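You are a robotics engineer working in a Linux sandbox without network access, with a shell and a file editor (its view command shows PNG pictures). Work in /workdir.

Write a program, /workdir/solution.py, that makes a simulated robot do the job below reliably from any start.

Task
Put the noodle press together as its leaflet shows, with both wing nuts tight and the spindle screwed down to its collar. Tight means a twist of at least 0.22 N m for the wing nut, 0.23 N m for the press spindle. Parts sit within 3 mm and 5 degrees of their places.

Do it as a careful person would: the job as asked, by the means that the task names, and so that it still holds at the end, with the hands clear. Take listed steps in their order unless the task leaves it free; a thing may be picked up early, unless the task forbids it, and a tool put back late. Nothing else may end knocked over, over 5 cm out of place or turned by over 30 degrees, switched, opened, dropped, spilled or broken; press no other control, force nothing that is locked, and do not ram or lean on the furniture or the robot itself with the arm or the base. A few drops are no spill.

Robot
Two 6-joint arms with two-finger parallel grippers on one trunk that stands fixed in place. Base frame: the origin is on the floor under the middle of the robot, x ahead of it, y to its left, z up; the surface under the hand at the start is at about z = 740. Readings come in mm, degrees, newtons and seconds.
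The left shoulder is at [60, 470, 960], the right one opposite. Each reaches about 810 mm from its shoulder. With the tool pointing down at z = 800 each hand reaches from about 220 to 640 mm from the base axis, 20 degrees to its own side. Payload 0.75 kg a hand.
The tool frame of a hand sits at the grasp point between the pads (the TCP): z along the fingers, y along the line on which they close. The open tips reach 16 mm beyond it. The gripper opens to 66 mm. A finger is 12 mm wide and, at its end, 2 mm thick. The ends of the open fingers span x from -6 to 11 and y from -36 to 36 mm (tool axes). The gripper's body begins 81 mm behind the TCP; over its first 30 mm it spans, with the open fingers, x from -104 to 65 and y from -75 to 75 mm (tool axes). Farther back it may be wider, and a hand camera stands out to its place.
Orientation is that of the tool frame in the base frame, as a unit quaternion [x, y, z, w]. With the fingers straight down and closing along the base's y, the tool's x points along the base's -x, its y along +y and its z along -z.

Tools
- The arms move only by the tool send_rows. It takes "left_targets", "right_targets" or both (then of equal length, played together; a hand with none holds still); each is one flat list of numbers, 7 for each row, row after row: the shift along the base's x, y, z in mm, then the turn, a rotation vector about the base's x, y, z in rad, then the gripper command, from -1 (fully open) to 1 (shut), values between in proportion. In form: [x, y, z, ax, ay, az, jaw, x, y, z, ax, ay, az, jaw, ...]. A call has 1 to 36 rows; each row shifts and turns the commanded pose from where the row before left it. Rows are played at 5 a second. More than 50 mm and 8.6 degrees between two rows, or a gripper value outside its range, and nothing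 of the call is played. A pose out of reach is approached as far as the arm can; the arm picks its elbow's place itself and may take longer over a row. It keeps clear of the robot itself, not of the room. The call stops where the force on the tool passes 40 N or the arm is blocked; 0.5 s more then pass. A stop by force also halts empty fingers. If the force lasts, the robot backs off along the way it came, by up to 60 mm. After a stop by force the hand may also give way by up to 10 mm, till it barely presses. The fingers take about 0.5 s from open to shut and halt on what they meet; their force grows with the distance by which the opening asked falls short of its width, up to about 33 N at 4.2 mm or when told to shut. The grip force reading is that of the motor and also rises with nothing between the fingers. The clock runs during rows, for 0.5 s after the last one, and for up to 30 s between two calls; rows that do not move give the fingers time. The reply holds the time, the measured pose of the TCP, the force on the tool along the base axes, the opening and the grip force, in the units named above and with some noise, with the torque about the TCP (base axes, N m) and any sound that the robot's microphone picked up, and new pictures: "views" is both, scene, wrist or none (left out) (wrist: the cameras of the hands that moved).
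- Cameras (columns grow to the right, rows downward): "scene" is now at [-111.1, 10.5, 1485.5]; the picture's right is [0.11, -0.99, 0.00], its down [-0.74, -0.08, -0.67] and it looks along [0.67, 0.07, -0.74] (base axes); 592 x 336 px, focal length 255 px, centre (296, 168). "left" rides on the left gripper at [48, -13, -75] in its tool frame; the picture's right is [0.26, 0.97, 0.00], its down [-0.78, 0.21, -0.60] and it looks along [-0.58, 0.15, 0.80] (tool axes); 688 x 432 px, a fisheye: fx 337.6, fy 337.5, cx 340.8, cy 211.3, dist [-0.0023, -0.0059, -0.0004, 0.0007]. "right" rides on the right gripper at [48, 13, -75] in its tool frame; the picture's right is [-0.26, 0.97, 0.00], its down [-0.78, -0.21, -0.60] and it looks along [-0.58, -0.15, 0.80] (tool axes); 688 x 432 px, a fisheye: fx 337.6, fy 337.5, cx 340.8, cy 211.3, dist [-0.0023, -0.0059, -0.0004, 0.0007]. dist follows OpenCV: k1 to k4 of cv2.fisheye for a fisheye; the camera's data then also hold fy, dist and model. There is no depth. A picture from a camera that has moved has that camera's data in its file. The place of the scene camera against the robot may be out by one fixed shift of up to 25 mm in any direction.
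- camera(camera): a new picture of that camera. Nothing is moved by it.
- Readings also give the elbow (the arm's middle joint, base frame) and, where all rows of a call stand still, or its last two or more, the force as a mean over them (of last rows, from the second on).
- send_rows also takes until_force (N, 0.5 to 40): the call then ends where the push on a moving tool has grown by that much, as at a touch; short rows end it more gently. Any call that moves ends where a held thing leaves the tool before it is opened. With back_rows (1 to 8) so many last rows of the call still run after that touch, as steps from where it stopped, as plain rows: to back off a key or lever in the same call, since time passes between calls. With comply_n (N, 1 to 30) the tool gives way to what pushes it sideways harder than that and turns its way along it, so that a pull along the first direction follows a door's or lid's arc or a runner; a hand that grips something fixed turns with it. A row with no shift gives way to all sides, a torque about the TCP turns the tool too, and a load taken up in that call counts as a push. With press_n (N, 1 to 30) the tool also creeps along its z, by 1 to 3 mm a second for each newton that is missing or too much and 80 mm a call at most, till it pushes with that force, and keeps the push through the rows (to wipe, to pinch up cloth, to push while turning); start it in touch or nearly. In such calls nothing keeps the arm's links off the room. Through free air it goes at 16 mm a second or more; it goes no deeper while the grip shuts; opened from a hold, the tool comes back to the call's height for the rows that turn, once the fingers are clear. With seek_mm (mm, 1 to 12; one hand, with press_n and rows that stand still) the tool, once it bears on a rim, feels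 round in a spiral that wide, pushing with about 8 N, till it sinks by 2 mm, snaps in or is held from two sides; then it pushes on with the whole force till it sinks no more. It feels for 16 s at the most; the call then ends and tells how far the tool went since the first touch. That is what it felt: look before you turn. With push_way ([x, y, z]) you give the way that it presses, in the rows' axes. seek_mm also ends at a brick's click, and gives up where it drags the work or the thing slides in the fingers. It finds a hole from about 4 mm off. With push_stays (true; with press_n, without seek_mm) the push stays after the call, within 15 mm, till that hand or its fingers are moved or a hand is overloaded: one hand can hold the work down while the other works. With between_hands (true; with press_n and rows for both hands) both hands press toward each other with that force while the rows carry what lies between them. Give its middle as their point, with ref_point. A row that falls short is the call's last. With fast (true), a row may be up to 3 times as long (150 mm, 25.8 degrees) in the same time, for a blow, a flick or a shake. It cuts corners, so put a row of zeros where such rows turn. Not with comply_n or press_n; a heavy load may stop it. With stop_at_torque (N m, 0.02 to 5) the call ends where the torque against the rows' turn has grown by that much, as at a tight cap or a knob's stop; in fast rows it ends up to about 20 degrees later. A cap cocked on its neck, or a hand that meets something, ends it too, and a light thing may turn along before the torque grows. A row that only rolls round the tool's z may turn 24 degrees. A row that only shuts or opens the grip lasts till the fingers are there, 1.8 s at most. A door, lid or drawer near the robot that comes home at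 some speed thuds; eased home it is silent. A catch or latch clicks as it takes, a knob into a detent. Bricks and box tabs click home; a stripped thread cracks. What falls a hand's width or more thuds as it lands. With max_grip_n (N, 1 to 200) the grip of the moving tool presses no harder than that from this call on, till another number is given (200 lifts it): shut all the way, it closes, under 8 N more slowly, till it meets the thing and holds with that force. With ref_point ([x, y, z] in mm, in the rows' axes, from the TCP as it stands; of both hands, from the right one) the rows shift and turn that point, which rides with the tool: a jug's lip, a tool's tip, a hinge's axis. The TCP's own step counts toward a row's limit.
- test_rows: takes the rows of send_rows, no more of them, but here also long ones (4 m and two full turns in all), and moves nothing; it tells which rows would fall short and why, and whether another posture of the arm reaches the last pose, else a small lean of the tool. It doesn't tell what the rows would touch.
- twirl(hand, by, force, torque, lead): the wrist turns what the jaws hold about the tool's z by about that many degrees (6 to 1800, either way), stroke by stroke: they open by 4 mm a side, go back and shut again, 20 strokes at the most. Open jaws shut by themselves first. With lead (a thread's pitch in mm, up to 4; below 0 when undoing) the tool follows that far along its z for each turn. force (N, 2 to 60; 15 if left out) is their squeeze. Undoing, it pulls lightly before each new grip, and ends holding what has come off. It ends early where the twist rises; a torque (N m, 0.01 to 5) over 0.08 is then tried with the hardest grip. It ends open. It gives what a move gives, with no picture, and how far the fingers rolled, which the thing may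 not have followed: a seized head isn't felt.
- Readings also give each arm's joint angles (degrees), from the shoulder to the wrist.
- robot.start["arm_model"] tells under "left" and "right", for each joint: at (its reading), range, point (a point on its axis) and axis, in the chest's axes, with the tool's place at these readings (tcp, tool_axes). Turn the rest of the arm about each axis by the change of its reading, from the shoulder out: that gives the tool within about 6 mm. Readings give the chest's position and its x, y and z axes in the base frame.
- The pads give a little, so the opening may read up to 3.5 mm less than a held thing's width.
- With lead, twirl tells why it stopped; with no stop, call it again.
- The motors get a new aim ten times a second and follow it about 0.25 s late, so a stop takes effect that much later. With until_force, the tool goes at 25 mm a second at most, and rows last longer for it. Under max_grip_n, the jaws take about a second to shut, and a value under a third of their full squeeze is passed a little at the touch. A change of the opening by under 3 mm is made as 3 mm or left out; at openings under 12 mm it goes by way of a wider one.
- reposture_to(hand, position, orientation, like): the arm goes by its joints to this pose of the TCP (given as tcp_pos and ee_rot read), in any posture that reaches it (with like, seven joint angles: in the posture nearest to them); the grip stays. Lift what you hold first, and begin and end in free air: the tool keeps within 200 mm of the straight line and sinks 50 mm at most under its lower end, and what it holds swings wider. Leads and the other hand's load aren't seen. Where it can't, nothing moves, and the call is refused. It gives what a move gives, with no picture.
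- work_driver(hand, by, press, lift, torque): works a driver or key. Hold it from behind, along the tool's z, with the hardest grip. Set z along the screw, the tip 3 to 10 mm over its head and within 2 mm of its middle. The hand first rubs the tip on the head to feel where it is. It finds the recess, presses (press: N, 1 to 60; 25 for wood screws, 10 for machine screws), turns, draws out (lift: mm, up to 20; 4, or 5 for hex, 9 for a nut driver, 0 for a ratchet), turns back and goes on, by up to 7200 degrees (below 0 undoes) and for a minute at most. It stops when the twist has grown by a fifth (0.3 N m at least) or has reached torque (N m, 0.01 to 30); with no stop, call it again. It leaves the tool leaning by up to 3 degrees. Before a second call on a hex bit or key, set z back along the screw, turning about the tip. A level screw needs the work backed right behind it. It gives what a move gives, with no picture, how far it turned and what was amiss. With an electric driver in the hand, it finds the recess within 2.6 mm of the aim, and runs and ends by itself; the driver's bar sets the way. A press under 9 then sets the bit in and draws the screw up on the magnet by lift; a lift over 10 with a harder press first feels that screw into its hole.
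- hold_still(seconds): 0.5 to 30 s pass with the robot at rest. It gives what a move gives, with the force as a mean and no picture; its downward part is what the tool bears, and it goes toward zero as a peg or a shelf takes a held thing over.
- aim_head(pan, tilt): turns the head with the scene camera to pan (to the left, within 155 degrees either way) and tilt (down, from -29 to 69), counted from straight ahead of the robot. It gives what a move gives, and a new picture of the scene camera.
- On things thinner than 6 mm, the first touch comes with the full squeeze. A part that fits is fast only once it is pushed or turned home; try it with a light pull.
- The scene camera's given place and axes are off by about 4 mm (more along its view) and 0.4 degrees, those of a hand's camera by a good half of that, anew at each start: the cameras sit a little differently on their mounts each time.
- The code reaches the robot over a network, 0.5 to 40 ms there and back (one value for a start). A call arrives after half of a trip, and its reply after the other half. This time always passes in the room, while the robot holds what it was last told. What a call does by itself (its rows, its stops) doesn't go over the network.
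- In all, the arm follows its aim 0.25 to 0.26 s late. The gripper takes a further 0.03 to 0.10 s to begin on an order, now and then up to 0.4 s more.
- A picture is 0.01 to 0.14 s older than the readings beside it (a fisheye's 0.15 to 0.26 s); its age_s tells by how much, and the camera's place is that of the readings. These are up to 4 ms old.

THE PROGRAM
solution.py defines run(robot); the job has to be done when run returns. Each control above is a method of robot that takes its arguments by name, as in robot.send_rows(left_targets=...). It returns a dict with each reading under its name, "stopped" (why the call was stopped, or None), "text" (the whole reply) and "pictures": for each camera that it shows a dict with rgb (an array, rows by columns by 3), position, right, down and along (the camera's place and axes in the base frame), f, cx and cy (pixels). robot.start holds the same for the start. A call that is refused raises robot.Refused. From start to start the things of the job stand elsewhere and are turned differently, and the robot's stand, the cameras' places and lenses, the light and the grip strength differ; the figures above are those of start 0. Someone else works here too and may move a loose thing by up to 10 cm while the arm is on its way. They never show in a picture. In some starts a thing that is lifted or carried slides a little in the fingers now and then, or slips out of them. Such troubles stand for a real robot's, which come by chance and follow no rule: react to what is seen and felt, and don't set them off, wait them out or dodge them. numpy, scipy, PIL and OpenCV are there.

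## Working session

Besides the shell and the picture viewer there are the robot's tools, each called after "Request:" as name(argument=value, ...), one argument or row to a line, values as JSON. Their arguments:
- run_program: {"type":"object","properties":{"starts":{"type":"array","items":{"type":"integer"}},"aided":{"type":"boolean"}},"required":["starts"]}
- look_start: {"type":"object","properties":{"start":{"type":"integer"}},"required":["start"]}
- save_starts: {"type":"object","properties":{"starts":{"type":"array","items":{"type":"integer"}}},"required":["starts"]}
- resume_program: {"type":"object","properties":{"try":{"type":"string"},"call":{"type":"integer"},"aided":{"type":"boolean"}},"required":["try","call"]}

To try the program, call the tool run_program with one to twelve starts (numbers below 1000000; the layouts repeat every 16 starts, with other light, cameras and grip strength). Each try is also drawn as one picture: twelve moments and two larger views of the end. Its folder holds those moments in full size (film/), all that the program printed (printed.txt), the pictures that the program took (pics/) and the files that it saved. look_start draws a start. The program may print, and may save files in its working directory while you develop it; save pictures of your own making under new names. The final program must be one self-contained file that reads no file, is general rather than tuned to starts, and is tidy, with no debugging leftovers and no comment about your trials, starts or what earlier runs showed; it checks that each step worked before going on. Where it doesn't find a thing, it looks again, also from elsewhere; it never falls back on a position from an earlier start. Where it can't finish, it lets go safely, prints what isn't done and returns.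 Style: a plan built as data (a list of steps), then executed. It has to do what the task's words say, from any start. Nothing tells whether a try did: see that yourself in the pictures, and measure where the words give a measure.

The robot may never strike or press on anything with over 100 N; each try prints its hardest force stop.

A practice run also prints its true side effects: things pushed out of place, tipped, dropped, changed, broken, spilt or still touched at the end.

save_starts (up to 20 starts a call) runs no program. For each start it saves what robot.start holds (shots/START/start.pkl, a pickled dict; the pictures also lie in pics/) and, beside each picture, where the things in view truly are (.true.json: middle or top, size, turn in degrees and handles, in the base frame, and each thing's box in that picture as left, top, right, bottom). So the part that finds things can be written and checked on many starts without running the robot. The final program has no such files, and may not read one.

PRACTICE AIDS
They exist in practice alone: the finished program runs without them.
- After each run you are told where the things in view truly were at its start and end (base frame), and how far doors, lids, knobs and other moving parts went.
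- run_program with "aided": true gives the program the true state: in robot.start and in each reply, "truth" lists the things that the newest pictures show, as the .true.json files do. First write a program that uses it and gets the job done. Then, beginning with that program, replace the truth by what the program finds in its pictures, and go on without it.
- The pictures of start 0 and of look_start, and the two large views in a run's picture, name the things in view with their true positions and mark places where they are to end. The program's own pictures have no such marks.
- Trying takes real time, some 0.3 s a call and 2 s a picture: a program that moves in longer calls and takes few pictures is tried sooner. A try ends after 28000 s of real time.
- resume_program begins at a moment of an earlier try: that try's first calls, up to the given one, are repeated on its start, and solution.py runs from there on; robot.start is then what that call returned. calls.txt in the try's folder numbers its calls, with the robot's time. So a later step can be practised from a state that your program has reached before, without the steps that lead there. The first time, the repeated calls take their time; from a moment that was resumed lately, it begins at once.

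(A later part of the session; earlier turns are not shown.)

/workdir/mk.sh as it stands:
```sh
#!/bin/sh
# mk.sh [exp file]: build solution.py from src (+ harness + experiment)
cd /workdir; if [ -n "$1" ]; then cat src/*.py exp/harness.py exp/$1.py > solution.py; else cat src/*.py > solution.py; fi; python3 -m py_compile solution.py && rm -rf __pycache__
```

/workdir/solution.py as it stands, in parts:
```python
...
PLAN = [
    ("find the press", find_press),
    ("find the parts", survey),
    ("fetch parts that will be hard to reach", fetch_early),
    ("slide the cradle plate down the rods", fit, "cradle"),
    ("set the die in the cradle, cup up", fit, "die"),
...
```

```bash
cd /workdir; cat src/k_look.py src/i_grasps.py
```

```text
# ------------------------------------------------------- looking with a hand
def rest_posture(hand):
    return np.radians([-10 if hand == "left" else 10, -25, 115, 0, 80, 0])


def park(rig, hand):
    if np.linalg.norm((rig.arms[hand].q - rest_posture(hand)) * LEVERS) > 60:
        rig.travel(hand, rest_posture(hand))


def call_nearer_hand(rig, point):
    """The hand that is nearer to a point; the other one gets out of the way."""
    hand = min(HANDS, key=lambda hand: np.linalg.norm(point - shoulder(hand)))
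    park(rig, other(hand))
    return hand


def go(rig, hand, tool, onward=(), speed=40.0):
    """Takes a hand to a pose. First the other arm makes way, if it is near that pose or the onward ones."""
    postures = rig.belief.joints(hand, np.array([rig.reachable(hand, tool), *onward]))
    if rig.clearance(hand, bodies=rig.arm_bodies(other(hand)))(postures).min() < ROOMY:
        park(rig, other(hand))
    try:
        rig.travel(hand, postures[0], speed)
    except Blocked:
        park(rig, other(hand))
        rig.travel(hand, postures[0], speed)


def vantage(rig, hand, point, elevation, distance, across=None, but=(), reach=15, avoid=()):
    """A posture in which a hand's camera has a free view of all within reach of a point, and of as much of the base as it can.

    If it can be, the view is across a given direction. The hand keeps clear of the bodies to avoid.
    """
    arm = rig.arms[hand]
    grid = np.meshgrid(np.arange(0, 360, 20), np.minimum(elevation + np.array([-10, 0, 12, 25]), 88),
                       distance * np.array([1, 1.25, 1.6, 2.1]), [18, 36, 54], np.arange(0, 360, 30))
    azimuth, up, far, aim, roll = (g.ravel() for g in grid)
    R = Rotation.from_euler("ZYZ", np.c_[azimuth, -90 - up, roll], degrees=True).as_matrix()
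    eyes = point - far[:, None] * R[:, :, 2]
    tools = np.tile(np.eye(4), (len(R), 1, 1))
    tools[:, :3, :3] = R @ turns(1, np.radians(aim))
    tools[:, :3, 3] = eyes - tools[:, :3, :3] @ arm.mounts[0][:3, 3]
    q = rig.belief.joints(hand, tools)
    cost = strain(q) + 2 * np.log(far / distance) + ((up - elevation) / 25) ** 2 + np.linalg.norm((q - arm.q) * LEVERS, axis=1) / 1500
    if across is not None:
        cost += 2.5 * (unit(R[:, :2, 2]) @ unit(across[:2])) ** 2
    order = np.argsort(cost)[:min(2000, np.isfinite(cost).sum())]
    order = order[rig.clearance(hand, FULL_OPENING, rig.obstacles(hand) + list(avoid))(q[order]) > ROOMY - 1]
    if not len(order):
        raise Setback("there is no place to look from")
    for shape, T in rig.arm_bodies(other(hand)) + rig.keep_out + rig.bodies(["base", "board", *but]):
        for offset in 8 * spins(4)[:, :3, 0]:
            depth = shape.cast(apply(inv(T), point + offset), unit(eyes[order] - point) @ T[:3, :3], 2.0)[0]
            cost[order] += 0.6 * (depth < far[order])
    ring = spins(8)[:, :3, 0]
    around = point + np.vstack([reach * ring, 0.5 * reach * ring[::2], 15 * Z, -15 * Z])
    marks = apply(rig.where("base"), [(x, y, 18) for x in (-60, 60) for y in (-105, 0, 105)] + [(0, y, z) for y in (-ROD, ROD) for z in (70, 200)])
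    shown = arm.sees(np.einsum("nkj,nji->nki", np.vstack([around, marks]) - tools[order, None, :3, 3], tools[order, :3, :3]))
    cost[order] -= 0.25 * shown[:, :len(around)].sum(1) + 0.12 * shown[:, len(around):].sum(1)
    return q[order[cost[order].argmin()]]


def look_from(rig, hand, posture, *names):
    rig.arms[hand].opening = FULL_OPENING
    rig.travel(hand, posture)
    return rig.look(hand, *names)


def views_of(rig, name, point, elevation, distance, avoid=()):
    """Views of a place where a part may be, each from across the one before."""
    hand, across = call_nearer_hand(rig, point), None
    while True:
        view = look_from(rig, hand, vantage(rig, hand, point, elevation, distance, across, [name], shape_of(name).radius, avoid), "board")
        across = point - view.pose[:3, 3]
        yield view


def overlook(rig, points):
    """Views from high over some points, and the scene camera's."""
    views = []
    for point in points:
        hand = call_nearer_hand(rig, point)
        views.append(look_from(rig, hand, vantage(rig, hand, point, 78, 320, reach=140), "board"))
    park(rig, hand)
    return views + [rig.look("scene", "board")]


# -------------------------------------------------------- finding the parts
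def look_at_base(rig, hand):
    """Corrects the belief about an arm and the base by each other."""
    point = apply(rig.where("base"), 40 * Z)
    park(rig, other(hand))
    for elevation in (60, 40, 80):
        view = look_from(rig, hand, vantage(rig, hand, point, elevation, 330, reach=120), "board")
        if view.found["base"]:
            return view
    raise Setback("the %s hand doesn't see the base" % hand)


def find_press(rig):
    """Finds the base, which stands in the middle of the board, and calibrates all cameras on it."""
    rig.keep_out = [(block((180, -600, 640), (1200, 600, BOARD_TOP + 205)), np.eye(4))]
    for hand in HANDS:
        park(rig, hand)
    ahead = BOARD_TOP, lambda p: np.where(np.all(np.abs(p[:, :2] - (480, 0)) < (270, 450), 1), BOARD_TOP, np.nan)
    for pan in (0, 25, -25):
        view = rig.picture("scene", rig.call("aim_head", pan=pan, tilt=48))
        fits = hunt([view], "base", [ahead], [])
        if fits and fits[0].share > 0.42:
            break
    else:
        raise Setback("the base of the press doesn't show")
    middle = pose((*fits[0].pose[:2, 3], BOARD_TOP), rot(Z, wrap(yaw_of(fits[0].pose[:3, 0]), 180)))
    rig.belief.put("board", None, middle, spread_of((25, 25, 0), (0, 0, 1.5)))
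    rig.belief.put("base", "board", np.eye(4), spread_of((1, 1, 0), (0, 0, 0.2)))
    rig.see(view, "base")
    rig.keep_out = keep_out_zones(rig)
    for hand in HANDS:
        rig.gauge(look_at_base(rig, hand))
    rig.belief.fix("board")
    rig.keep_out = keep_out_zones(rig)


def lay(rig, name, T):
    """A loose thing was seen at T."""
    rig.belief.put(name, None, grounded(shape_of(name), T, rig.keep_out[:1] + rig.bodies([name])), spread_of((1, 1, 0.5), (0.5, 0.5, 1)))
    rig.keep_out = keep_out_zones(rig)


def can_rest(rig, name, T):
    """Whether a thing at T would lie on the bench or on what stands there: neither sunk in nor afloat."""
    shape, bench = shape_of(name), floors_of(rig, name)[0][1]
    gap = gaps_to(rig.keep_out[:1] + rig.bodies([name]), apply(T, shape.inner)).min()
    return abs(gap) < 8 and np.isfinite(bench(apply(T, [shape.centre]))[0])


def examine(rig, name, T):
    """Looks closely, from two sides, for a part at or near a pose. True if it lies there; the belief then has it."""
    shape = shape_of(name)
    point = apply(T, shape.centre)
    near = Shape().drum(130, TABLE_TOP, point[2] + min(shape.radius, 45), BLACK, point[:2]), np.eye(4)  # it may have been moved
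    views = list(islice(views_of(rig, name, point, 60, 120 + 1.4 * shape.radius, [near]), 2))
    others, loose = rig.bodies([name, "board"]), spread_of(3, min(8, 250 / shape.radius))
    fits = [fit_near(views, shape, T, loose, others)]
    if fits[0].share < 0.55 or name not in rig.belief.anchors:
        fits += hunt(views, name, floors_of(rig, name, point), others, askew=1)
    fits = [fit for fit in fits if is_sure(name, fit) and can_rest(rig, name, fit.pose)]
    if fits:
        lay(rig, name, max(fits, key=merit).pose)
        if name == "piston":
            tell_ends_apart(rig, views)
    return bool(fits)


def tell_ends_apart(rig, views):
    """Finds out which end of the piston has the seat. If it lies, a hand looks at both."""
    flips, axis = (np.eye(4), about(29 * Z, OVER)), rig.where("piston")[:3, 2]
    for side in (1, -1) if abs(axis[2]) < 0.5 else ():
        point = rig.middle("piston") + 42 * side * axis
        hand = call_nearer_hand(rig, point)
        views.append(look_from(rig, hand, vantage(rig, hand, point, 35, 130, np.cross(axis, Z)), "board"))
        rig.belief.loosen("piston", "pose", spread_of(2, 2))
        rig.see(views[-1], "piston")
    lay(rig, "piston", max((rig.where("piston") @ flip for flip in flips), key=lambda T: seat_mark(views, T)))


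def is_sure(name, fit):
    """Whether a fit is the part itself. The more telling its colour, the fewer of its edges have to show."""
    shape = shape_of(name)
    telling = shape.colour not in (GREY, WHITE)
    gaps = [body.distance(apply(inv(T) @ fit.pose, shape.corners)).min() for body, T in fit.others if body.colour == shape.colour]
    if kind_of(name) == "nut" and min(gaps, default=np.inf) < 3 and (fit.support < 100 or min(gaps) < -5):
        return False  # a corner of something else that is yellow
    if any(body is shape and np.linalg.norm(apply(T - fit.pose, shape.centre)) < 12 for body, T in fit.others):
        return False  # its twin
    return fit.support > 20 and fit.share > (0.27 if telling else 0.38) and fit.fill() > max(0.45, 1.65 - 2.5 * fit.share - 0.3 * telling)


def searches(rig, name, views):
    """Lists of fits for a missing part: round where it was last seen, all over the bench, and last of all propped up on something."""
    near = rig.last_seen.get(name)
    if near is not None:
        close = overlook(rig, [np.r_[near[:2], BOARD_TOP] + side * Y for side in (50, -50)])
        yield hunt(close, name, floors_of(rig, name), rig.bodies(["board"]), 0.5)
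    for taken, points in zip((views, None), OVERLOOKS):
        yield hunt(taken or overlook(rig, apply(rig.where("board"), points)), name, floors_of(rig, name), rig.bodies(["board"]), 0.5)
    if near is not None and kind_of(name) in HANDLING:
        yield hunt(close, name, floors_of(rig, name, near, 150), rig.bodies(["board"]), 1, propped_lies(name))


def locate(rig, name, views=None):
    """Finds a loose part: where it was, or else at the likeliest places of each search."""
    if name in rig.belief.anchors:
        if examine(rig, name, rig.where(name)):
            return
        rig.lose(name)
    tried = []
    for fits in searches(rig, name, views):
        most = len(tried) + 2
        for fit in sorted(fits, key=lambda fit: not is_sure(name, fit)):
            point = apply(fit.pose, shape_of(name).centre)
            if len(tried) < most and all(np.linalg.norm(point - place) > 30 or merit(fit) > worth + 15 for place, worth in tried):
                tried.append((point, merit(fit)))
                if examine(rig, name, fit.pose):
                    return
    raise Setback("the %s is nowhere to be seen" % name)


def survey(rig):
    """Finds all parts: at a glance, or else by a search."""
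    views = overlook(rig, apply(rig.where("board"), OVERLOOKS[0]))

    def spotted(name):
        rig.belief.anchors.pop(name, None)
        fits = hunt(views, name, floors_of(rig, name), rig.bodies(["board"]), askew=0.3)
        if fits and is_sure(name, fits[0]):
            lay(rig, name, fits[0].pose)
        return name in rig.belief.anchors

    if "stand" not in rig.belief.anchors:
        if not spotted("rack"):
            locate(rig, "rack", views)
        stand = rig.where("rack")
        del rig.belief.anchors["rack"]
        lay(rig, "stand", stand)
        for name, place in ON_STAND.items():
            rig.belief.put(name, None, stand @ pose(place, rot(Z, 90)), spread_of((2, 2, 0.5), (0.5, 0.5, 5)))
    for name in [name for name in ("bar", "cradle", "die", "barrel", "piston", "nut left", "nut right") if not spotted(name)]:
        locate(rig, name, views)
    nuts = sorted((rig.where(name) for name in ("nut left", "nut right")), key=lambda T: -T[1, 3])
    for name, T in zip(("nut left", "nut right"), nuts):
        rig.belief.put(name, None, T, spread_of(1, 1))


# -------------------------------------------------------------------- grasps
PAD = np.array([3.5, 0, 8.0])  # the middle of a finger's end, in the tool frame
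# A grasp, in the part's frame: the tool's pose as the fingers begin to shut (first) and once they hold; the part's width there;
# the fingers' opening before; and whether it holds the part exactly enough to fit it, or only serves to move it.
GRASP = np.dtype([("first", float, (4, 4)), ("tool", float, (4, 4)), ("cost", float), ("width", float), ("opening", float), ("fits", bool)])
STOP_OVER = 2.5  # the cost of setting a part down on the way
UPRIGHT, ON_SIDE, OVER = np.eye(3), rot(X, 90), rot(X, 180)


def spins(count):
    return np.array([pose(R=rot(Z, 360 * k / count)) for k in range(count)])


def resting(shape, R, point):
    """The pose of a shape, turned by R, whose middle is over a point and whose underside is level with it."""
    return pose(point - R @ shape.centre + Z * (R[2] @ shape.centre - (shape.corners @ R[2]).min()), R)


def pinches(points, width, opening, leans, closing=X, approach=-Z, fits=True):
    """Grasps with the pads at one of the (x, y, z, cost) points, the tool leaning about the closing line."""
    leans = sorted({sign * lean for lean in leans for sign in (1, -1)})
    upright = np.c_[np.cross(closing, approach), closing, approach]
    tools = [(pose(point[:3], rot(closing, lean) @ upright) @ pose(-PAD), point[3] + 0.3 * (lean / 60) ** 2) for point in points for lean in leans]
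    return np.array([(tool, tool, cost, width, opening, fits) for tool, cost in tools], GRASP)


class Handling:
    """How a kind of part is held and fitted.

    turns: how often it is alike in a full turn; length: given if its two ends are alike; rests: how it can lie, besides upright;
    topples: tilts from which it falls upright; sink: how much lower than the grasp the fingertips feel for what it lies on;
    entry: how far over its seat it begins to go in; start: how far it is sent in at first; slack: its play in its seat;
    falls: the least and the most that it may be let go over its seat; span: how far its holes are from its middle;
    elevations: from how high it is best seen going in, and once it is in; shows: the least share of its edges that then show.
    """

    def __init__(self, kind, grasps, turns, entry, elevations, shows, slack, start=10, falls=(0, 0), span=0, length=0, rests=(),
                 topples=(), sink=0):
        grasps = np.concatenate(grasps)
        self.grasps = grasps[PALM_CLOUD.clearance(grasps["tool"], [(KIT[kind], np.eye(4))]) > 4]
        self.turns, self.entry, self.elevations, self.falls, self.span, self.sink = turns, entry, elevations, falls, span, sink
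        self.start, self.shows, self.rests, self.topples = start, shows, [UPRIGHT, *rests], list(topples)
        self.play = spread_of((slack, slack, 0.5), (0.3, 0.3, 0.3))
        self.likes = spins(turns)
        if length:
            self.likes = np.vstack([self.likes, self.likes @ about(length / 2 * Z, OVER)])


HANDLING = {kind: Handling(kind, **how) for kind, how in {
    "cradle": dict(grasps=[pinches([(x, 0, z, 0.1 * (z - 10)) for x in (-27.6, 27.6) for z in (10.5, 12.5)], 6.7, 26, range(0, 51, 5)),
                           *(pinches([(24, y, 7, abs(y) / 100) for y in (-30, 0, 30)], 14, 32, range(0, 56, 5), closing, -X, False)
                             for closing in (Z, -Z))],
                   turns=2, entry=135, start=7, elevations=(10, 30), shows=0.4, slack=0.3, falls=(0, 100), span=ROD, topples=[rot(Y, 45)], sink=2.5),
    "die": dict(grasps=[pinches([(0, 0, 19, 0)], 58, 66, range(0, 71, 5)),
                        pinches([(x, 0, 21, 0.8) for x in (-27, 27)], 4, 20, range(0, 56, 5), fits=False),
                        pinches([(0, 0, 11, 0)], 58, 66, range(115, 181, 5), fits=False)],
                turns=24, entry=8, elevations=(22, 30), shows=0.3, slack=0.4, topples=[rot(X, 70)]),
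    "barrel": dict(grasps=[pinches([(0, 0, 63, 0), (0, 0, 50, 0.1)], 48.8, 66, range(0, 91, 10))],
                   turns=24, entry=15.5, elevations=(20, 30), shows=0.38, slack=1.0, length=75, rests=[ON_SIDE]),
    "piston": dict(grasps=[pinches([(0, 0, 52, 0)], 41, 58, range(0, 91, 10)),
                           pinches([(0, 0, z, 0.3) for z in (8, 29)], 41, 58, range(60, 181, 10), fits=False),
                           pinches([(9, 0, 28.8, 1.5)], 57.5, 66, [0], Z, -X, False)],
                   turns=24, entry=75, elevations=(18, 58), shows=0.33, slack=0.6, falls=(36, 42), rests=[ON_SIDE]),
    "sleeve": dict(grasps=[pinches([(0, 0, 76, 0), (0, 0, 60, 0.2)], 21.4, 38, range(0, 91, 10))],
                   turns=24, entry=121, elevations=(10, 30), shows=0.45, slack=0.6, falls=(0, 30), length=90, rests=[ON_SIDE]),
    "bar": dict(grasps=[pinches([(0, y, 12, (y / 50) ** 2) for y in range(-45, 46, 15)], 32, 50, range(0, 56, 5)),
                        *(pinches([(7, 0, 8, 0)], 16, 30, range(0, 56, 5), closing, -X, False) for closing in (Z, -Z))],
                turns=2, entry=31, start=7, elevations=(10, 25), shows=0.38, slack=0.3, span=ROD, topples=[rot(Y, 50)], sink=2.5),
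    "nut": dict(grasps=[pinches([(0, y, 16, 0.1 * abs(y) + abs(roll) / 40) for y in (-8.5, -6, -2, 2, 6, 8.5)], 39, 52,
                                range(0, 151, 5 + abs(roll) // 5), rot(Z, roll) @ X) for roll in (-10, 0, 10)],
                turns=2, entry=8, start=7.5, elevations=(12, 20), shows=0.32, slack=0.3, falls=(0, 2), rests=[ON_SIDE], sink=7),
    "spindle": dict(grasps=[pinches([(0, y, 73, abs(y) / 50) for y in (-15, 0, 15)], 16, 34, range(0, 56, 5)),
                            pinches([(x, 0, 39.5, 1) for x in (-3, 3)], 20.6, 36, range(55, 131, 5), Y)],
                    turns=2, entry=29.5, elevations=(25, 20), shows=0.32, slack=0.3, falls=(0, 10), rests=[rot(Y, 91)]),
}.items()}


def handling(name):
    return HANDLING[kind_of(name)]


def rough_grasps(rig, name):
    """More ways to take a part that is hard to reach: a nut across its hub from any side, all else with the tool askew."""
    T = rig.where(name)
    if kind_of(name) == "nut":
        hub, foot = apply(T, 7 * Z), apply(T, KIT["nut"].corners)[:, 2].min()
        heights = (12, 16) if T[2, 2] > 0.97 else (12, 16, 21)
        points = [(*apply(inv(T), np.r_[hub[:2], foot + height]), height / 12) for height in heights]
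        grasps = np.concatenate([pinches(points, opening - 18, opening, range(0, 61, 6), spin[:3, 0] @ T[:3, :3], -T[2, :3], False)
                                 for spin in spins(24) for opening in (42, 58)])
        grasps["cost"] += 5 * np.abs(grasps["tool"][:, 0, 1])  # on a wing's edge it would slide out
    else:
        ways = [(tilt, roll, back) for tilt in range(-26, 27, 13) for roll in range(-44, 45, 22) for back in (0, 5) if tilt or roll]
        grasps = np.tile(handling(name).grasps, (len(ways), 1))
        for askew, (tilt, roll, back) in zip(grasps, ways):
            askew["first"] = askew["tool"] @ about(PAD, rot(X, tilt) @ rot(Z, roll)) @ pose(-back * Z)
            askew["cost"] += 1 + (abs(tilt) + abs(roll)) / 40 + back / 5
            askew["opening"] = np.minimum(askew["opening"] + abs(roll) / 3, FULL_OPENING)
        grasps = grasps.ravel()
        grasps["fits"] = False
    tips = np.vstack([cloud.groups.reshape(-1, 4)[:, :3] + 0.01 * side * Y for side, cloud in FINGER_CLOUDS.items()])
    tips = tips[tips[:, 2] > -20]
    return grasps[[shape_of(name).distance(apply(tool, tips + np.sign(tips * Y) * opening / 2), True).min() > 2.5
                   for tool, opening in grasps[["first", "opening"]]]]


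def ease(rig, hand, parts, grasps, rises, bodies, slack=np.inf):
    """What it costs to hold parts at these poses by these grasps, at each of some rises and those before it.

    The result is rises x parts x grasps. The fingers are open by the slack, or as for taking the part.
    """
    tools = (parts[:, None] @ grasps["tool"]).reshape(-1, 4, 4)
    opening = np.tile(np.minimum(grasps["opening"], grasps["width"] + slack), len(parts))
    cost, room = np.where(tools[:, 2, 2] < -0.1, 0.0, np.inf), np.full((2, len(tools)), ROOMY)
    first, costs = None, []
    for rise in rises:
        q = rig.belief.joints(hand, pose(rise * Z) @ tools)
        first = q if first is None else first
        cost = np.maximum(cost, strain(q) + np.where(np.abs(q - first).max(1) < 1.2, 0, np.inf))
        ok = np.flatnonzero(np.isfinite(cost) & (room.min(0) > 0))
        if len(ok):
            room[:, ok] = np.minimum(room[:, ok], hand_clearance(*rig.belief.links(hand, q[ok]), opening[ok], bodies))
        costs.append(np.where(room.min(0) > 0, cost + 0.8 * np.exp(-np.maximum(room, 0) / [[2], [6]]).sum(0), np.inf))
    return np.reshape(costs, (len(rises), len(parts), len(grasps)))


class Carry:
    """A way to move a part: with this hand, taking it as if it stood at start, by this grasp, to end.

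    fall is how far over its seat it is let go, or None if end is only a stop-over; retreat is how far the hand then rises.
    """

    def __init__(self, cost, name, hand, start, grasp, end, fall=None):
        self.cost, self.name, self.hand, self.start, self.grasp, self.end, self.fall = cost, name, hand, start, grasp, end, fall
        self.retreat = 30 if fall is None else max(handling(name).entry - fall, 25)


def lift_for(rig, name):
    """How far a part has to be lifted straight up to be free."""
    cloud, bodies = PART_CLOUDS[kind_of(name)], rig.bodies([name])
    rises = np.arange(25, 220, 5.0)
    room = cloud.clearance(np.array([shifted(rig.where(name), rise * Z) for rise in rises]), bodies)
    return rises[np.argmax(room > 10)]


def taking_costs(rig, name, bodies):
    """Grasps and, for each hand, what it costs to take a part by them, as if it lay in each of its like poses."""
    how, rises = handling(name), np.linspace(max(lift_for(rig, name), 55), 0, 4)
    parts = rig.where(name) @ how.likes
    beside_board = rig.inland(rig.middle(name)[None])[0] < 0
    by_hub = kind_of(name) == "nut" and beside_board and abs(parts[0, 2, 2]) < 0.3  # taken by its wings, it could jump off the table

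    def costs_of(grasps):
        before = grasps.copy()
        before["tool"] = grasps["first"]
        costs = {hand: ease(rig, hand, parts, before, rises, bodies)[-1] + grasps["cost"] + 8 * by_hub * grasps["fits"] for hand in HANDS}
        for hand, missed in rig.misses:
            costs[hand] += np.exp(-np.sum(((parts[:, None] @ grasps["first"] - missed) / [0.5, 0.5, 0.5, 30]) ** 2, (2, 3)))
        return grasps, costs

    grasps, costs = costs_of(how.grasps)
    return (grasps, costs) if min(cost.min() for cost in costs.values()) < 2 else costs_of(np.r_[grasps, rough_grasps(rig, name)])


def putting_costs(rig, hand, name, grasps, bodies):
    """The heights at which a part may be let go, the ways round in which it fits, and the costs: falls x ends x grasps."""
    how = handling(name)
    ends = seat_of(rig, name) @ spins(2 if how.span else 24)
    falls = np.unique(np.linspace(*how.falls, 1 + int(np.ceil(np.ptp(how.falls) / 10))))[::-1]
    costs = ease(rig, hand, ends, grasps, np.r_[np.arange(how.entry + 20, falls[0] + 5, -25), falls], bodies, 10)[-len(falls):]
    return falls, ends, costs + (falls - falls[-1])[:, None, None] / 50 + np.where(grasps["fits"], 0, np.inf)


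def plan_carry(rig, name, later=None):
    """The best way to bring a part to its seat or, failing that, to a spot from which it can be brought there.

    If its turn only comes later, when these bodies are about, then it is always brought to such a spot.
    """
    how, bodies = handling(name), rig.keep_out + rig.bodies([name])
    grasps, taking = taking_costs(rig, name, bodies)

    def carry_by(hand, k, cost, end, fall=None):
        start = rig.where(name) @ how.likes[taking[hand][:, k].argmin()] @ grasps[k]["first"] @ inv(grasps[k]["tool"])
        return Carry(cost, name, hand, start, grasps[k], end, fall)

    plans, onward_costs = [], {}
    for hand in HANDS:
        falls, ends, putting = putting_costs(rig, hand, name, how.grasps, later or bodies)
        onward_costs[hand] = putting.min((0, 1)) + how.grasps["cost"]
        cost = taking[hand].min(0)[:len(how.grasps)] + putting + (np.inf if later else 0)
        f, e, k = np.unravel_index(cost.argmin(), cost.shape)
        plans.append(carry_by(hand, k, cost[f, e, k], ends[e], falls[f]))
    takes = {hand: cheapest(taking[hand].min(0)) for hand in HANDS}
    puts = {hand: cheapest(onward_costs[hand], 100) for hand in HANDS}
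    for rests, steady in stop_overs(rig, name):
        if min(plan.cost for plan in plans) < STOP_OVER + 1.5 or not any(map(len, takes.values())):
            break

        def there(hand, chosen, around):
            alike = (rests[:, None] @ how.likes).reshape(-1, 4, 4)
            return ease(rig, hand, alike, grasps[chosen], (50, 0), around)[-1].reshape(len(rests), len(how.likes), -1)

        onward = np.full(len(rests), 6 + angle_between(rests[0, :3, 2], Z) / 45)  # with one more stop-over
        for hand in HANDS if steady else ():
            cost = there(hand, puts[hand], later or bodies) + onward_costs[hand][puts[hand]]
            onward = np.minimum(onward, cost.min((1, 2), initial=np.inf))
        for hand in filter(lambda hand: len(takes[hand]), HANDS):
            cost = there(hand, takes[hand], bodies) + taking[hand].min(0)[takes[hand]] + onward[:, None, None] + STOP_OVER
            r, s, k = np.unravel_index(cost.argmin(), cost.shape)
            plans.append(carry_by(hand, takes[hand][k], cost[r, s, k], rests[r] @ how.likes[s]))
    plan = min(plans, key=lambda plan: plan.cost)
    if not np.isfinite(plan.cost):
        raise Setback("there is no way to take the " + name)
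    return plan


def cheapest(costs, most=24):
    order = np.argsort(costs)[:most]
    return order[np.isfinite(costs[order])]


def has_room(rig, name, poses):
    """Whether a part at these poses lies wholly on the board, clear of all else."""
    on_board = np.array([rig.inland(apply(T, shape_of(name).corners)).min() > 6 for T in poses])
    return on_board & (PART_CLOUDS[kind_of(name)].clearance(poses, rig.keep_out[1:] + rig.bodies([name, "board"])) > 8)


def stop_overs(rig, name, count=4):
    """Sets of poses in which a part can be let go on the board, in easy reach and with room around it; and whether it then stays so."""
    how, shape = handling(name), shape_of(name)
    grid = apply(rig.where("board"), [(x, y, 0) for x in range(-135, 136, 15) for y in range(-340, 341, 20)])
    grid = grid[np.any([has_room(rig, name, np.array([pose(p) @ spin for p in grid])) for spin in spins(4)[:2]], 0)]
    bodies = rig.keep_out[1:] + rig.bodies([name, "board"])
    room = np.min([body.distance(apply(inv(T), grid + lift * Z)) for body, T in bodies for lift in (5, 15)], 0)
    far = np.max([np.linalg.norm(grid - shoulder(hand), axis=1) for hand in HANDS], 0)
    score = np.minimum(room, 70) - 0.3 * np.maximum(far - 580, 0) + 0.3 * np.minimum(rig.inland(grid), 80)
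    steady = how.rests + [rig.where(name)[:3, :3]] * (kind_of(name) == "nut" and rig.belief.carrier(name) is None)
    for _ in range(count if len(grid) else 0):
        spot = grid[score.argmax()]
        score = score - 1000 * (np.linalg.norm(grid - spot, axis=1) < 80)
        for k, R in enumerate(steady + how.topples):
            poses = pose(spot) @ spins(1 if how.turns > 2 and R is UPRIGHT else 24) @ resting(shape, R, np.zeros(3))
            if has_room(rig, name, poses).any():
                yield poses[has_room(rig, name, poses)], k < len(steady)
```

```bash
cd /workdir; python3 - <<'E'
p='src/a_geometry.py'; s=open(p).read()
s='''"""Puts the noodle press together. The steps are listed in PLAN, at the end.

Things are found by fitting models of their edges to the pictures. One belief holds where they are and how far the arms and
cameras are off their readings, and each picture corrects it. One hand brings a part to its seat while the other looks on;
nuts and spindle are then turned with the fingers as a pin wrench. Each step is checked by sight, and tried again if need be.
"""
'''+s
open(p,'w').write(s)
E
./mk.sh; cp solution.py old/solution_final1.py; md5sum solution.py; du -sh runs; df -h . | tail -1
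```

```text
182d5fc6f08d1de32b0cf0df4b104015  solution.py
13G	runs
/dev/vda        252G   15G   67G  18% /
```

Request:
run_program(
  starts=[1029,1030,1032,1033,1034,1036],
)

```text
start 1029: the program ran to its end; ended at 3499 s after 1321 calls; force stops 3, the hardest at 40 N; side effects: none; picture: runs/057_start1029/film.png
truly, at the start (base frame, mm): cradle plate middle [292.0, 140.0, 759.0], turned -90.0 degrees; noodle die middle [467.0, 70.0, 764.0], turned -90.0 degrees; press barrel middle [526.0, 224.0, 789.0], turned 179.0 degrees; piston middle [430.0, 303.0, 769.0], turned -19.0 degrees; spacer sleeve middle [477.0, -307.0, 807.0], turned -90.0 degrees; spacer sleeve middle [477.0, -357.0, 807.0], turned -90.0 degrees; cross bar middle [362.0, 159.0, 760.0], turned -95.0 degrees; wing nut middle [228.0, -178.0, 750.0], turned 0.0 degrees; wing nut middle [374.0, -344.0, 761.0], turned -167.0 degrees; press spindle middle [477.0, -415.0, 803.0], turned 0.0 degrees; press base middle [407.0, -110.0, 857.0], turned -90.0 degrees; noodle press board middle [407.0, -110.0, 746.0], turned -90.0 degrees; staff t-shirt middle [574.0, 423.0, 784.0], its own corners (two of the hem, then the upper outer ends) [[480.0, 414.0, 744.0], [584.0, 442.0, 742.0], [493.0, 293.0, 752.0], [504.0, 482.0, 741.0]], the middle of its top edge [685.0, 390.0, 745.0], 12% lying open; drying stand middle [477.0, -365.0, 775.0], turned -90.0 degrees
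truly, at the end (base frame, mm): cradle plate middle [406.0, -110.0, 834.0], turned -90.0 degrees; noodle die middle [406.0, -111.0, 845.0], turned -48.0 degrees; press barrel middle [407.0, -110.0, 881.0], turned 109.0 degrees; piston middle [406.0, -111.0, 872.0], turned 157.0 degrees; spacer sleeve middle [407.0, -40.0, 886.0], turned 65.0 degrees; spacer sleeve middle [406.0, -180.0, 886.0], turned 102.0 degrees; cross bar middle [406.0, -110.0, 939.0], turned -90.0 degrees; wing nut middle [407.0, -40.0, 958.0], turned -22.0 degrees; wing nut middle [407.0, -180.0, 958.0], turned 138.0 degrees; press spindle middle [406.0, -110.0, 950.0], turned -56.0 degrees; drying stand middle [476.0, -365.0, 775.0], turned -90.0 degrees; staff t-shirt middle [574.0, 423.0, 784.0], its own corners (two of the hem, then the upper outer ends) [[480.0, 414.0, 744.0], [584.0, 442.0, 742.0], [493.0, 293.0, 752.0], [504.0, 482.0, 741.0]], the middle of its top edge [685.0, 390.0, 745.0], 12% lying open; folded staff t-shirt middle [407.0, 681.0, 769.0], turned -89.0 degrees; folded staff t-shirt middle [401.0, 675.0, 750.0], turned -91.0 degrees; press base middle [407.0, -110.0, 857.0], turned -90.0 degrees
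Done: find the press.
Done: find the parts.
Done: fetch parts that will be hard to reach.
Done: slide the cradle plate down the rods.
Done: set the die in the cradle, cup up.
Done: stand the barrel in the die.
Done: drop the piston into the barrel, seat up.
Done: see that the barrel stands in the middle.
Done: put the first sleeve on its rod.
Done: put the second sleeve on its rod.
Setback at 'lay the cross bar on the sleeves': the bar doesn't come free.
Setback at 'lay the cross bar on the sleeves': the bar doesn't come free.
Setback at 'lay the cross bar on the sleeves': the right arm was stopped on its way.
Setback at 'lay the cross bar on the sleeves': the press has shifted.
Done: lay the cross bar on the sleeves.
Setback at 'screw the first wing nut tight': the nut left has slipped out of the fingers.
Done: screw the first wing nut tight.
Done: screw the second wing nut tight.
Done: screw the spindle down to its collar.

start 1030: the program ran to its end; ended at 2717 s after 968 calls; force stops 0; side effects: none; picture: runs/057_start1030/film.png
truly, at the start (base frame, mm): cradle plate middle [392.0, 190.0, 759.0], turned -90.0 degrees; noodle die middle [638.0, 237.0, 764.0], turned 146.0 degrees; press barrel middle [524.0, 344.0, 777.0], turned 110.0 degrees; piston middle [562.0, 265.0, 781.0], turned -90.0 degrees; spacer sleeve middle [577.0, -257.0, 807.0], turned -90.0 degrees; spacer sleeve middle [577.0, -307.0, 807.0], turned -90.0 degrees; cross bar middle [482.0, 190.0, 760.0], turned -90.0 degrees; press spindle middle [577.0, -365.0, 803.0], turned 0.0 degrees; press base middle [507.0, -60.0, 857.0], turned -90.0 degrees; noodle press board middle [507.0, -60.0, 746.0], turned -90.0 degrees
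truly, at the end (base frame, mm): cradle plate middle [507.0, -59.0, 834.0], turned -90.0 degrees; noodle die middle [507.0, -60.0, 845.0], turned 8.0 degrees; press barrel middle [507.0, -59.0, 881.0], turned 140.0 degrees; piston middle [508.0, -58.0, 872.0], turned -41.0 degrees; spacer sleeve middle [507.0, 10.0, 886.0], turned -61.0 degrees; spacer sleeve middle [507.0, -130.0, 886.0], turned -121.0 degrees; cross bar middle [507.0, -59.0, 939.0], turned -90.0 degrees; wing nut middle [613.0, -88.0, 760.0], turned 108.0 degrees; wing nut middle [507.0, 10.0, 958.0], turned -29.0 degrees; press spindle middle [577.0, -365.0, 803.0], turned 0.0 degrees; drying stand middle [577.0, -315.0, 775.0], turned -90.0 degrees
Done: find the press.
Setback at 'find the parts': the nut right is nowhere to be seen.
Done: find the parts.
Done: fetch parts that will be hard to reach.
Done: slide the cradle plate down the rods.
Done: set the die in the cradle, cup up.
Done: stand the barrel in the die.
Done: drop the piston into the barrel, seat up.
Done: see that the barrel stands in the middle.
Done: put the first sleeve on its rod.
Done: put the second sleeve on its rod.
Done: lay the cross bar on the sleeves.
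Done: screw the first wing nut tight.
Setback at 'screw the second wing nut tight': the nut right has slipped out of the fingers.
Setback at 'screw the second wing nut tight': there is no way to take the nut right.
Setback at 'screw the second wing nut tight': there is no way to take the nut right.
Setback at 'screw the second wing nut tight': there is no way to take the nut right.
Setback at 'screw the second wing nut tight': there is no way to take the nut right.
Setback at 'screw the second wing nut tight': there is no way to take the nut right.
Setback at 'screw the second wing nut tight': there is no way to take the nut right.
Setback at 'screw the second wing nut tight': there is no way to take the nut right.
NOT done: screw the second wing nut tight.
NOT done: screw the spindle down to its collar.

start 1032: the program ran to its end; ended at 2540 s after 962 calls; force stops 0; side effects: none; picture: runs/057_start1032/film.png
truly, at the start (base frame, mm): cradle plate middle [292.0, 140.0, 759.0], turned -90.0 degrees; noodle die middle [537.0, 38.0, 764.0], turned -10.0 degrees; press barrel middle [484.0, 134.0, 789.0], turned 24.0 degrees; piston middle [477.0, 240.0, 781.0], turned -105.0 degrees; spacer sleeve middle [477.0, -307.0, 807.0], turned -90.0 degrees; spacer sleeve middle [477.0, -357.0, 807.0], turned -90.0 degrees; cross bar middle [382.0, 140.0, 760.0], turned -90.0 degrees; wing nut middle [412.0, -310.0, 761.0], turned -55.0 degrees; wing nut middle [504.0, -188.0, 761.0], turned -52.0 degrees; press spindle middle [477.0, -415.0, 803.0], turned 0.0 degrees; press base middle [407.0, -110.0, 857.0], turned -90.0 degrees; noodle press board middle [407.0, -110.0, 746.0], turned -90.0 degrees; drying stand middle [477.0, -365.0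, 775.0], turned -90.0 degrees; noodle press leaflet middle [707.0, -94.0, 873.0], turned -90.0 degrees; staff t-shirt middle [574.0, 422.0, 784.0], its own corners (two of the hem, then the upper outer ends) [[480.0, 414.0, 744.0], [584.0, 441.0, 742.0], [493.0, 293.0, 752.0], [504.0, 482.0, 741.0]], the middle of its top edge [685.0, 390.0, 745.0], 12% lying open
truly, at the end (base frame, mm): cradle plate middle [406.0, -110.0, 834.0], turned -90.0 degrees; noodle die middle [406.0, -111.0, 845.0], turned 167.0 degrees; press barrel middle [407.0, -111.0, 881.0], turned -103.0 degrees; piston middle [407.0, -111.0, 872.0], turned 150.0 degrees; spacer sleeve middle [407.0, -41.0, 886.0], turned -167.0 degrees; spacer sleeve middle [406.0, -180.0, 886.0], turned 149.0 degrees; cross bar middle [407.0, -111.0, 939.0], turned -90.0 degrees; wing nut middle [406.0, -180.0, 958.0], turned 63.0 degrees; wing nut middle [407.0, -40.0, 958.0], turned 23.0 degrees; press spindle middle [407.0, -111.0, 950.0], turned -57.0 degrees; drying stand middle [475.0, -365.0, 775.0], turned -90.0 degrees; staff t-shirt middle [574.0, 422.0, 784.0], its own corners (two of the hem, then the upper outer ends) [[480.0, 414.0, 744.0], [584.0, 441.0, 742.0], [493.0, 293.0, 752.0], [504.0, 482.0, 741.0]], the middle of its top edge [685.0, 390.0, 745.0], 12% lying open; folded staff t-shirt middle [407.0, 681.0, 769.0], turned -89.0 degrees; folded staff t-shirt middle [402.0, 675.0, 750.0], turned -91.0 degrees; press base middle [407.0, -110.0, 857.0], turned -90.0 degrees
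Done: find the press.
Done: find the parts.
Done: fetch parts that will be hard to reach.
Done: slide the cradle plate down the rods.
Done: set the die in the cradle, cup up.
Done: stand the barrel in the die.
Done: drop the piston into the barrel, seat up.
Done: see that the barrel stands in the middle.
Done: put the first sleeve on its rod.
Done: put the second sleeve on its rod.
Done: lay the cross bar on the sleeves.
Done: screw the first wing nut tight.
Setback at 'screw the second wing nut tight': the nut right has slid in the fingers.
Setback at 'screw the second wing nut tight': the nut right has slid in the fingers.
Done: screw the second wing nut tight.
Done: screw the spindle down to its collar.

start 1033: the program ran to its end; ended at 2345 s after 959 calls; force stops 0; side effects: none; picture: runs/057_start1033/film.png
truly, at the start (base frame, mm): cradle plate middle [342.0, 190.0, 759.0], turned -90.0 degrees; noodle die middle [572.0, -161.0, 764.0], turned -166.0 degrees; press barrel middle [572.0, 195.0, 789.0], turned -90.0 degrees; piston middle [495.0, 200.0, 781.0], turned 9.0 degrees; spacer sleeve middle [527.0, -257.0, 807.0], turned -90.0 degrees; spacer sleeve middle [527.0, -307.0, 807.0], turned -90.0 degrees; cross bar middle [432.0, 190.0, 760.0], turned -90.0 degrees; wing nut middle [298.0, 60.0, 761.0], turned -7.0 degrees; wing nut middle [363.0, -236.0, 761.0], turned 85.0 degrees; press spindle middle [527.0, -365.0, 803.0], turned 0.0 degrees; press base middle [457.0, -60.0, 857.0], turned -90.0 degrees; noodle press board middle [457.0, -60.0, 746.0], turned -90.0 degrees; drying stand middle [527.0, -315.0, 775.0], turned -90.0 degrees; staff t-shirt middle [624.0, 472.0, 784.0], its own corners (two of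 the hem, then the upper outer ends) [[530.0, 464.0, 744.0], [634.0, 491.0, 742.0], [543.0, 343.0, 752.0], [554.0, 532.0, 741.0]], the middle of its top edge [735.0, 440.0, 745.0], 12% lying open
truly, at the end (base frame, mm): cradle plate middle [456.0, -60.0, 834.0], turned -90.0 degrees; noodle die middle [457.0, -60.0, 845.0], turned 178.0 degrees; press barrel middle [457.0, -60.0, 881.0], turned -29.0 degrees; piston middle [457.0, -59.0, 872.0], turned 70.0 degrees; spacer sleeve middle [457.0, 10.0, 886.0], turned 19.0 degrees; spacer sleeve middle [456.0, -130.0, 886.0], turned 37.0 degrees; cross bar middle [456.0, -60.0, 939.0], turned -90.0 degrees; wing nut middle [457.0, 10.0, 958.0], turned 83.0 degrees; wing nut middle [456.0, -130.0, 958.0], turned 76.0 degrees; press spindle middle [456.0, -60.0, 950.0], turned 45.0 degrees; drying stand middle [526.0, -316.0, 775.0], turned -90.0 degrees; staff t-shirt middle [624.0, 472.0, 784.0], its own corners (two of the hem, then the upper outer ends) [[530.0, 464.0, 744.0], [634.0, 491.0, 742.0], [543.0, 343.0, 752.0], [554.0, 532.0, 741.0]], the middle of its top edge [735.0, 440.0, 745.0], 12% lying open; folded staff t-shirt middle [457.0, 731.0, 769.0], turned -89.0 degrees; folded staff t-shirt middle [452.0, 725.0, 750.0], turned -91.0 degrees
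Done: find the press.
Done: find the parts.
Done: fetch parts that will be hard to reach.
Done: slide the cradle plate down the rods.
Done: set the die in the cradle, cup up.
Done: stand the barrel in the die.
Done: drop the piston into the barrel, seat up.
Done: see that the barrel stands in the middle.
Done: put the first sleeve on its rod.
Done: put the second sleeve on its rod.
Done: lay the cross bar on the sleeves.
Done: screw the first wing nut tight.
Done: screw the second wing nut tight.
Done: screw the spindle down to its collar.

start 1034: the program ran to its end; ended at 2538 s after 989 calls; force stops 0; side effects: none; picture: runs/057_start1034/film.png
truly, at the start (base frame, mm): cradle plate middle [390.0, 265.0, 759.0], turned -91.0 degrees; noodle die middle [633.0, 8.0, 764.0], turned 62.0 degrees; press barrel middle [622.0, 195.0, 789.0], turned -90.0 degrees; piston middle [507.0, 336.0, 769.0], turned 10.0 degrees; spacer sleeve middle [577.0, -257.0, 807.0], turned -90.0 degrees; spacer sleeve middle [577.0, -307.0, 807.0], turned -90.0 degrees; cross bar middle [482.0, 190.0, 760.0], turned -90.0 degrees; wing nut middle [419.0, -137.0, 761.0], turned -76.0 degrees; wing nut middle [374.0, -289.0, 761.0], turned 121.0 degrees; press spindle middle [577.0, -365.0, 803.0], turned 0.0 degrees; press base middle [507.0, -60.0, 857.0], turned -90.0 degrees; noodle press board middle [507.0, -60.0, 746.0], turned -90.0 degrees; drying stand middle [577.0, -315.0, 775.0], turned -90.0 degrees
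truly, at the end (base frame, mm): cradle plate middle [505.0, -61.0, 834.0], turned -91.0 degrees; noodle die middle [504.0, -61.0, 845.0], turned 133.0 degrees; press barrel middle [505.0, -61.0, 881.0], turned -48.0 degrees; piston middle [504.0, -61.0, 872.0], turned 67.0 degrees; spacer sleeve middle [506.0, 9.0, 886.0], turned -63.0 degrees; spacer sleeve middle [504.0, -131.0, 886.0], turned -167.0 degrees; cross bar middle [505.0, -60.0, 939.0], turned -92.0 degrees; wing nut middle [507.0, 9.0, 958.0], turned 137.0 degrees; wing nut middle [503.0, -131.0, 958.0], turned 2.0 degrees; press spindle middle [505.0, -60.0, 950.0], turned 44.0 degrees; drying stand middle [577.0, -315.0, 775.0], turned -90.0 degrees
Done: find the press.
Done: find the parts.
Done: fetch parts that will be hard to reach.
Done: slide the cradle plate down the rods.
Done: set the die in the cradle, cup up.
Done: stand the barrel in the die.
Done: drop the piston into the barrel, seat up.
Done: see that the barrel stands in the middle.
Done: put the first sleeve on its rod.
Done: put the second sleeve on its rod.
Done: lay the cross bar on the sleeves.
Done: screw the first wing nut tight.
Done: screw the second wing nut tight.
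Done: screw the spindle down to its collar.

start 1036: the program ran to its end; ended at 2497 s after 941 calls; force stops 0; side effects: none; picture: runs/057_start1036/film.png
truly, at the start (base frame, mm): cradle plate middle [292.0, 240.0, 759.0], turned -90.0 degrees; noodle die middle [539.0, 111.0, 764.0], turned -5.0 degrees; press barrel middle [452.0, 218.0, 789.0], turned 53.0 degrees; piston middle [437.0, 424.0, 760.0], turned -4.0 degrees; spacer sleeve middle [477.0, -207.0, 807.0], turned -90.0 degrees; spacer sleeve middle [477.0, -257.0, 807.0], turned -90.0 degrees; cross bar middle [477.0, 291.0, 760.0], turned -1.0 degrees; wing nut middle [364.0, -188.0, 761.0], turned -166.0 degrees; wing nut middle [314.0, -94.0, 761.0], turned -64.0 degrees; press spindle middle [477.0, -315.0, 803.0], turned 0.0 degrees; press base middle [407.0, -10.0, 857.0], turned -90.0 degrees; noodle press board middle [407.0, -10.0, 746.0], turned -90.0 degrees; drying stand middle [477.0, -265.0, 775.0], turned -90.0 degrees; noodle press leaflet middle [732.0, -23.0, 873.0], turned -87.0 degrees
truly, at the end (base frame, mm): cradle plate middle [407.0, -10.0, 834.0], turned 90.0 degrees; noodle die middle [406.0, -11.0, 845.0], turned 74.0 degrees; press barrel middle [407.0, -10.0, 881.0], turned -126.0 degrees; piston middle [406.0, -11.0, 872.0], turned -154.0 degrees; spacer sleeve middle [407.0, 59.0, 886.0], turned 17.0 degrees; spacer sleeve middle [406.0, -80.0, 886.0], turned -45.0 degrees; cross bar middle [407.0, -10.0, 939.0], turned 90.0 degrees; wing nut middle [407.0, -80.0, 958.0], turned 112.0 degrees; wing nut middle [407.0, 60.0, 958.0], turned 51.0 degrees; press spindle middle [407.0, -10.0, 950.0], turned 60.0 degrees; drying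 stand middle [476.0, -267.0, 775.0], turned -90.0 degrees; staff t-shirt middle [574.0, 523.0, 784.0], its own corners (two of the hem, then the upper outer ends) [[480.0, 514.0, 744.0], [584.0, 542.0, 742.0], [493.0, 393.0, 752.0], [504.0, 582.0, 741.0]], the middle of its top edge [685.0, 490.0, 745.0], 12% lying open
Done: find the press.
Done: find the parts.
Done: fetch parts that will be hard to reach.
Done: slide the cradle plate down the rods.
Done: set the die in the cradle, cup up.
Done: stand the barrel in the die.
Done: drop the piston into the barrel, seat up.
Done: see that the barrel stands in the middle.
Done: put the first sleeve on its rod.
Done: put the second sleeve on its rod.
Setback at 'lay the cross bar on the sleeves': the bar is not where it was.
Done: lay the cross bar on the sleeves.
Setback at 'screw the first wing nut tight': the right arm was stopped on its way.
Done: screw the first wing nut tight.
Done: screw the second wing nut tight.
Done: screw the spindle down to its collar.
```

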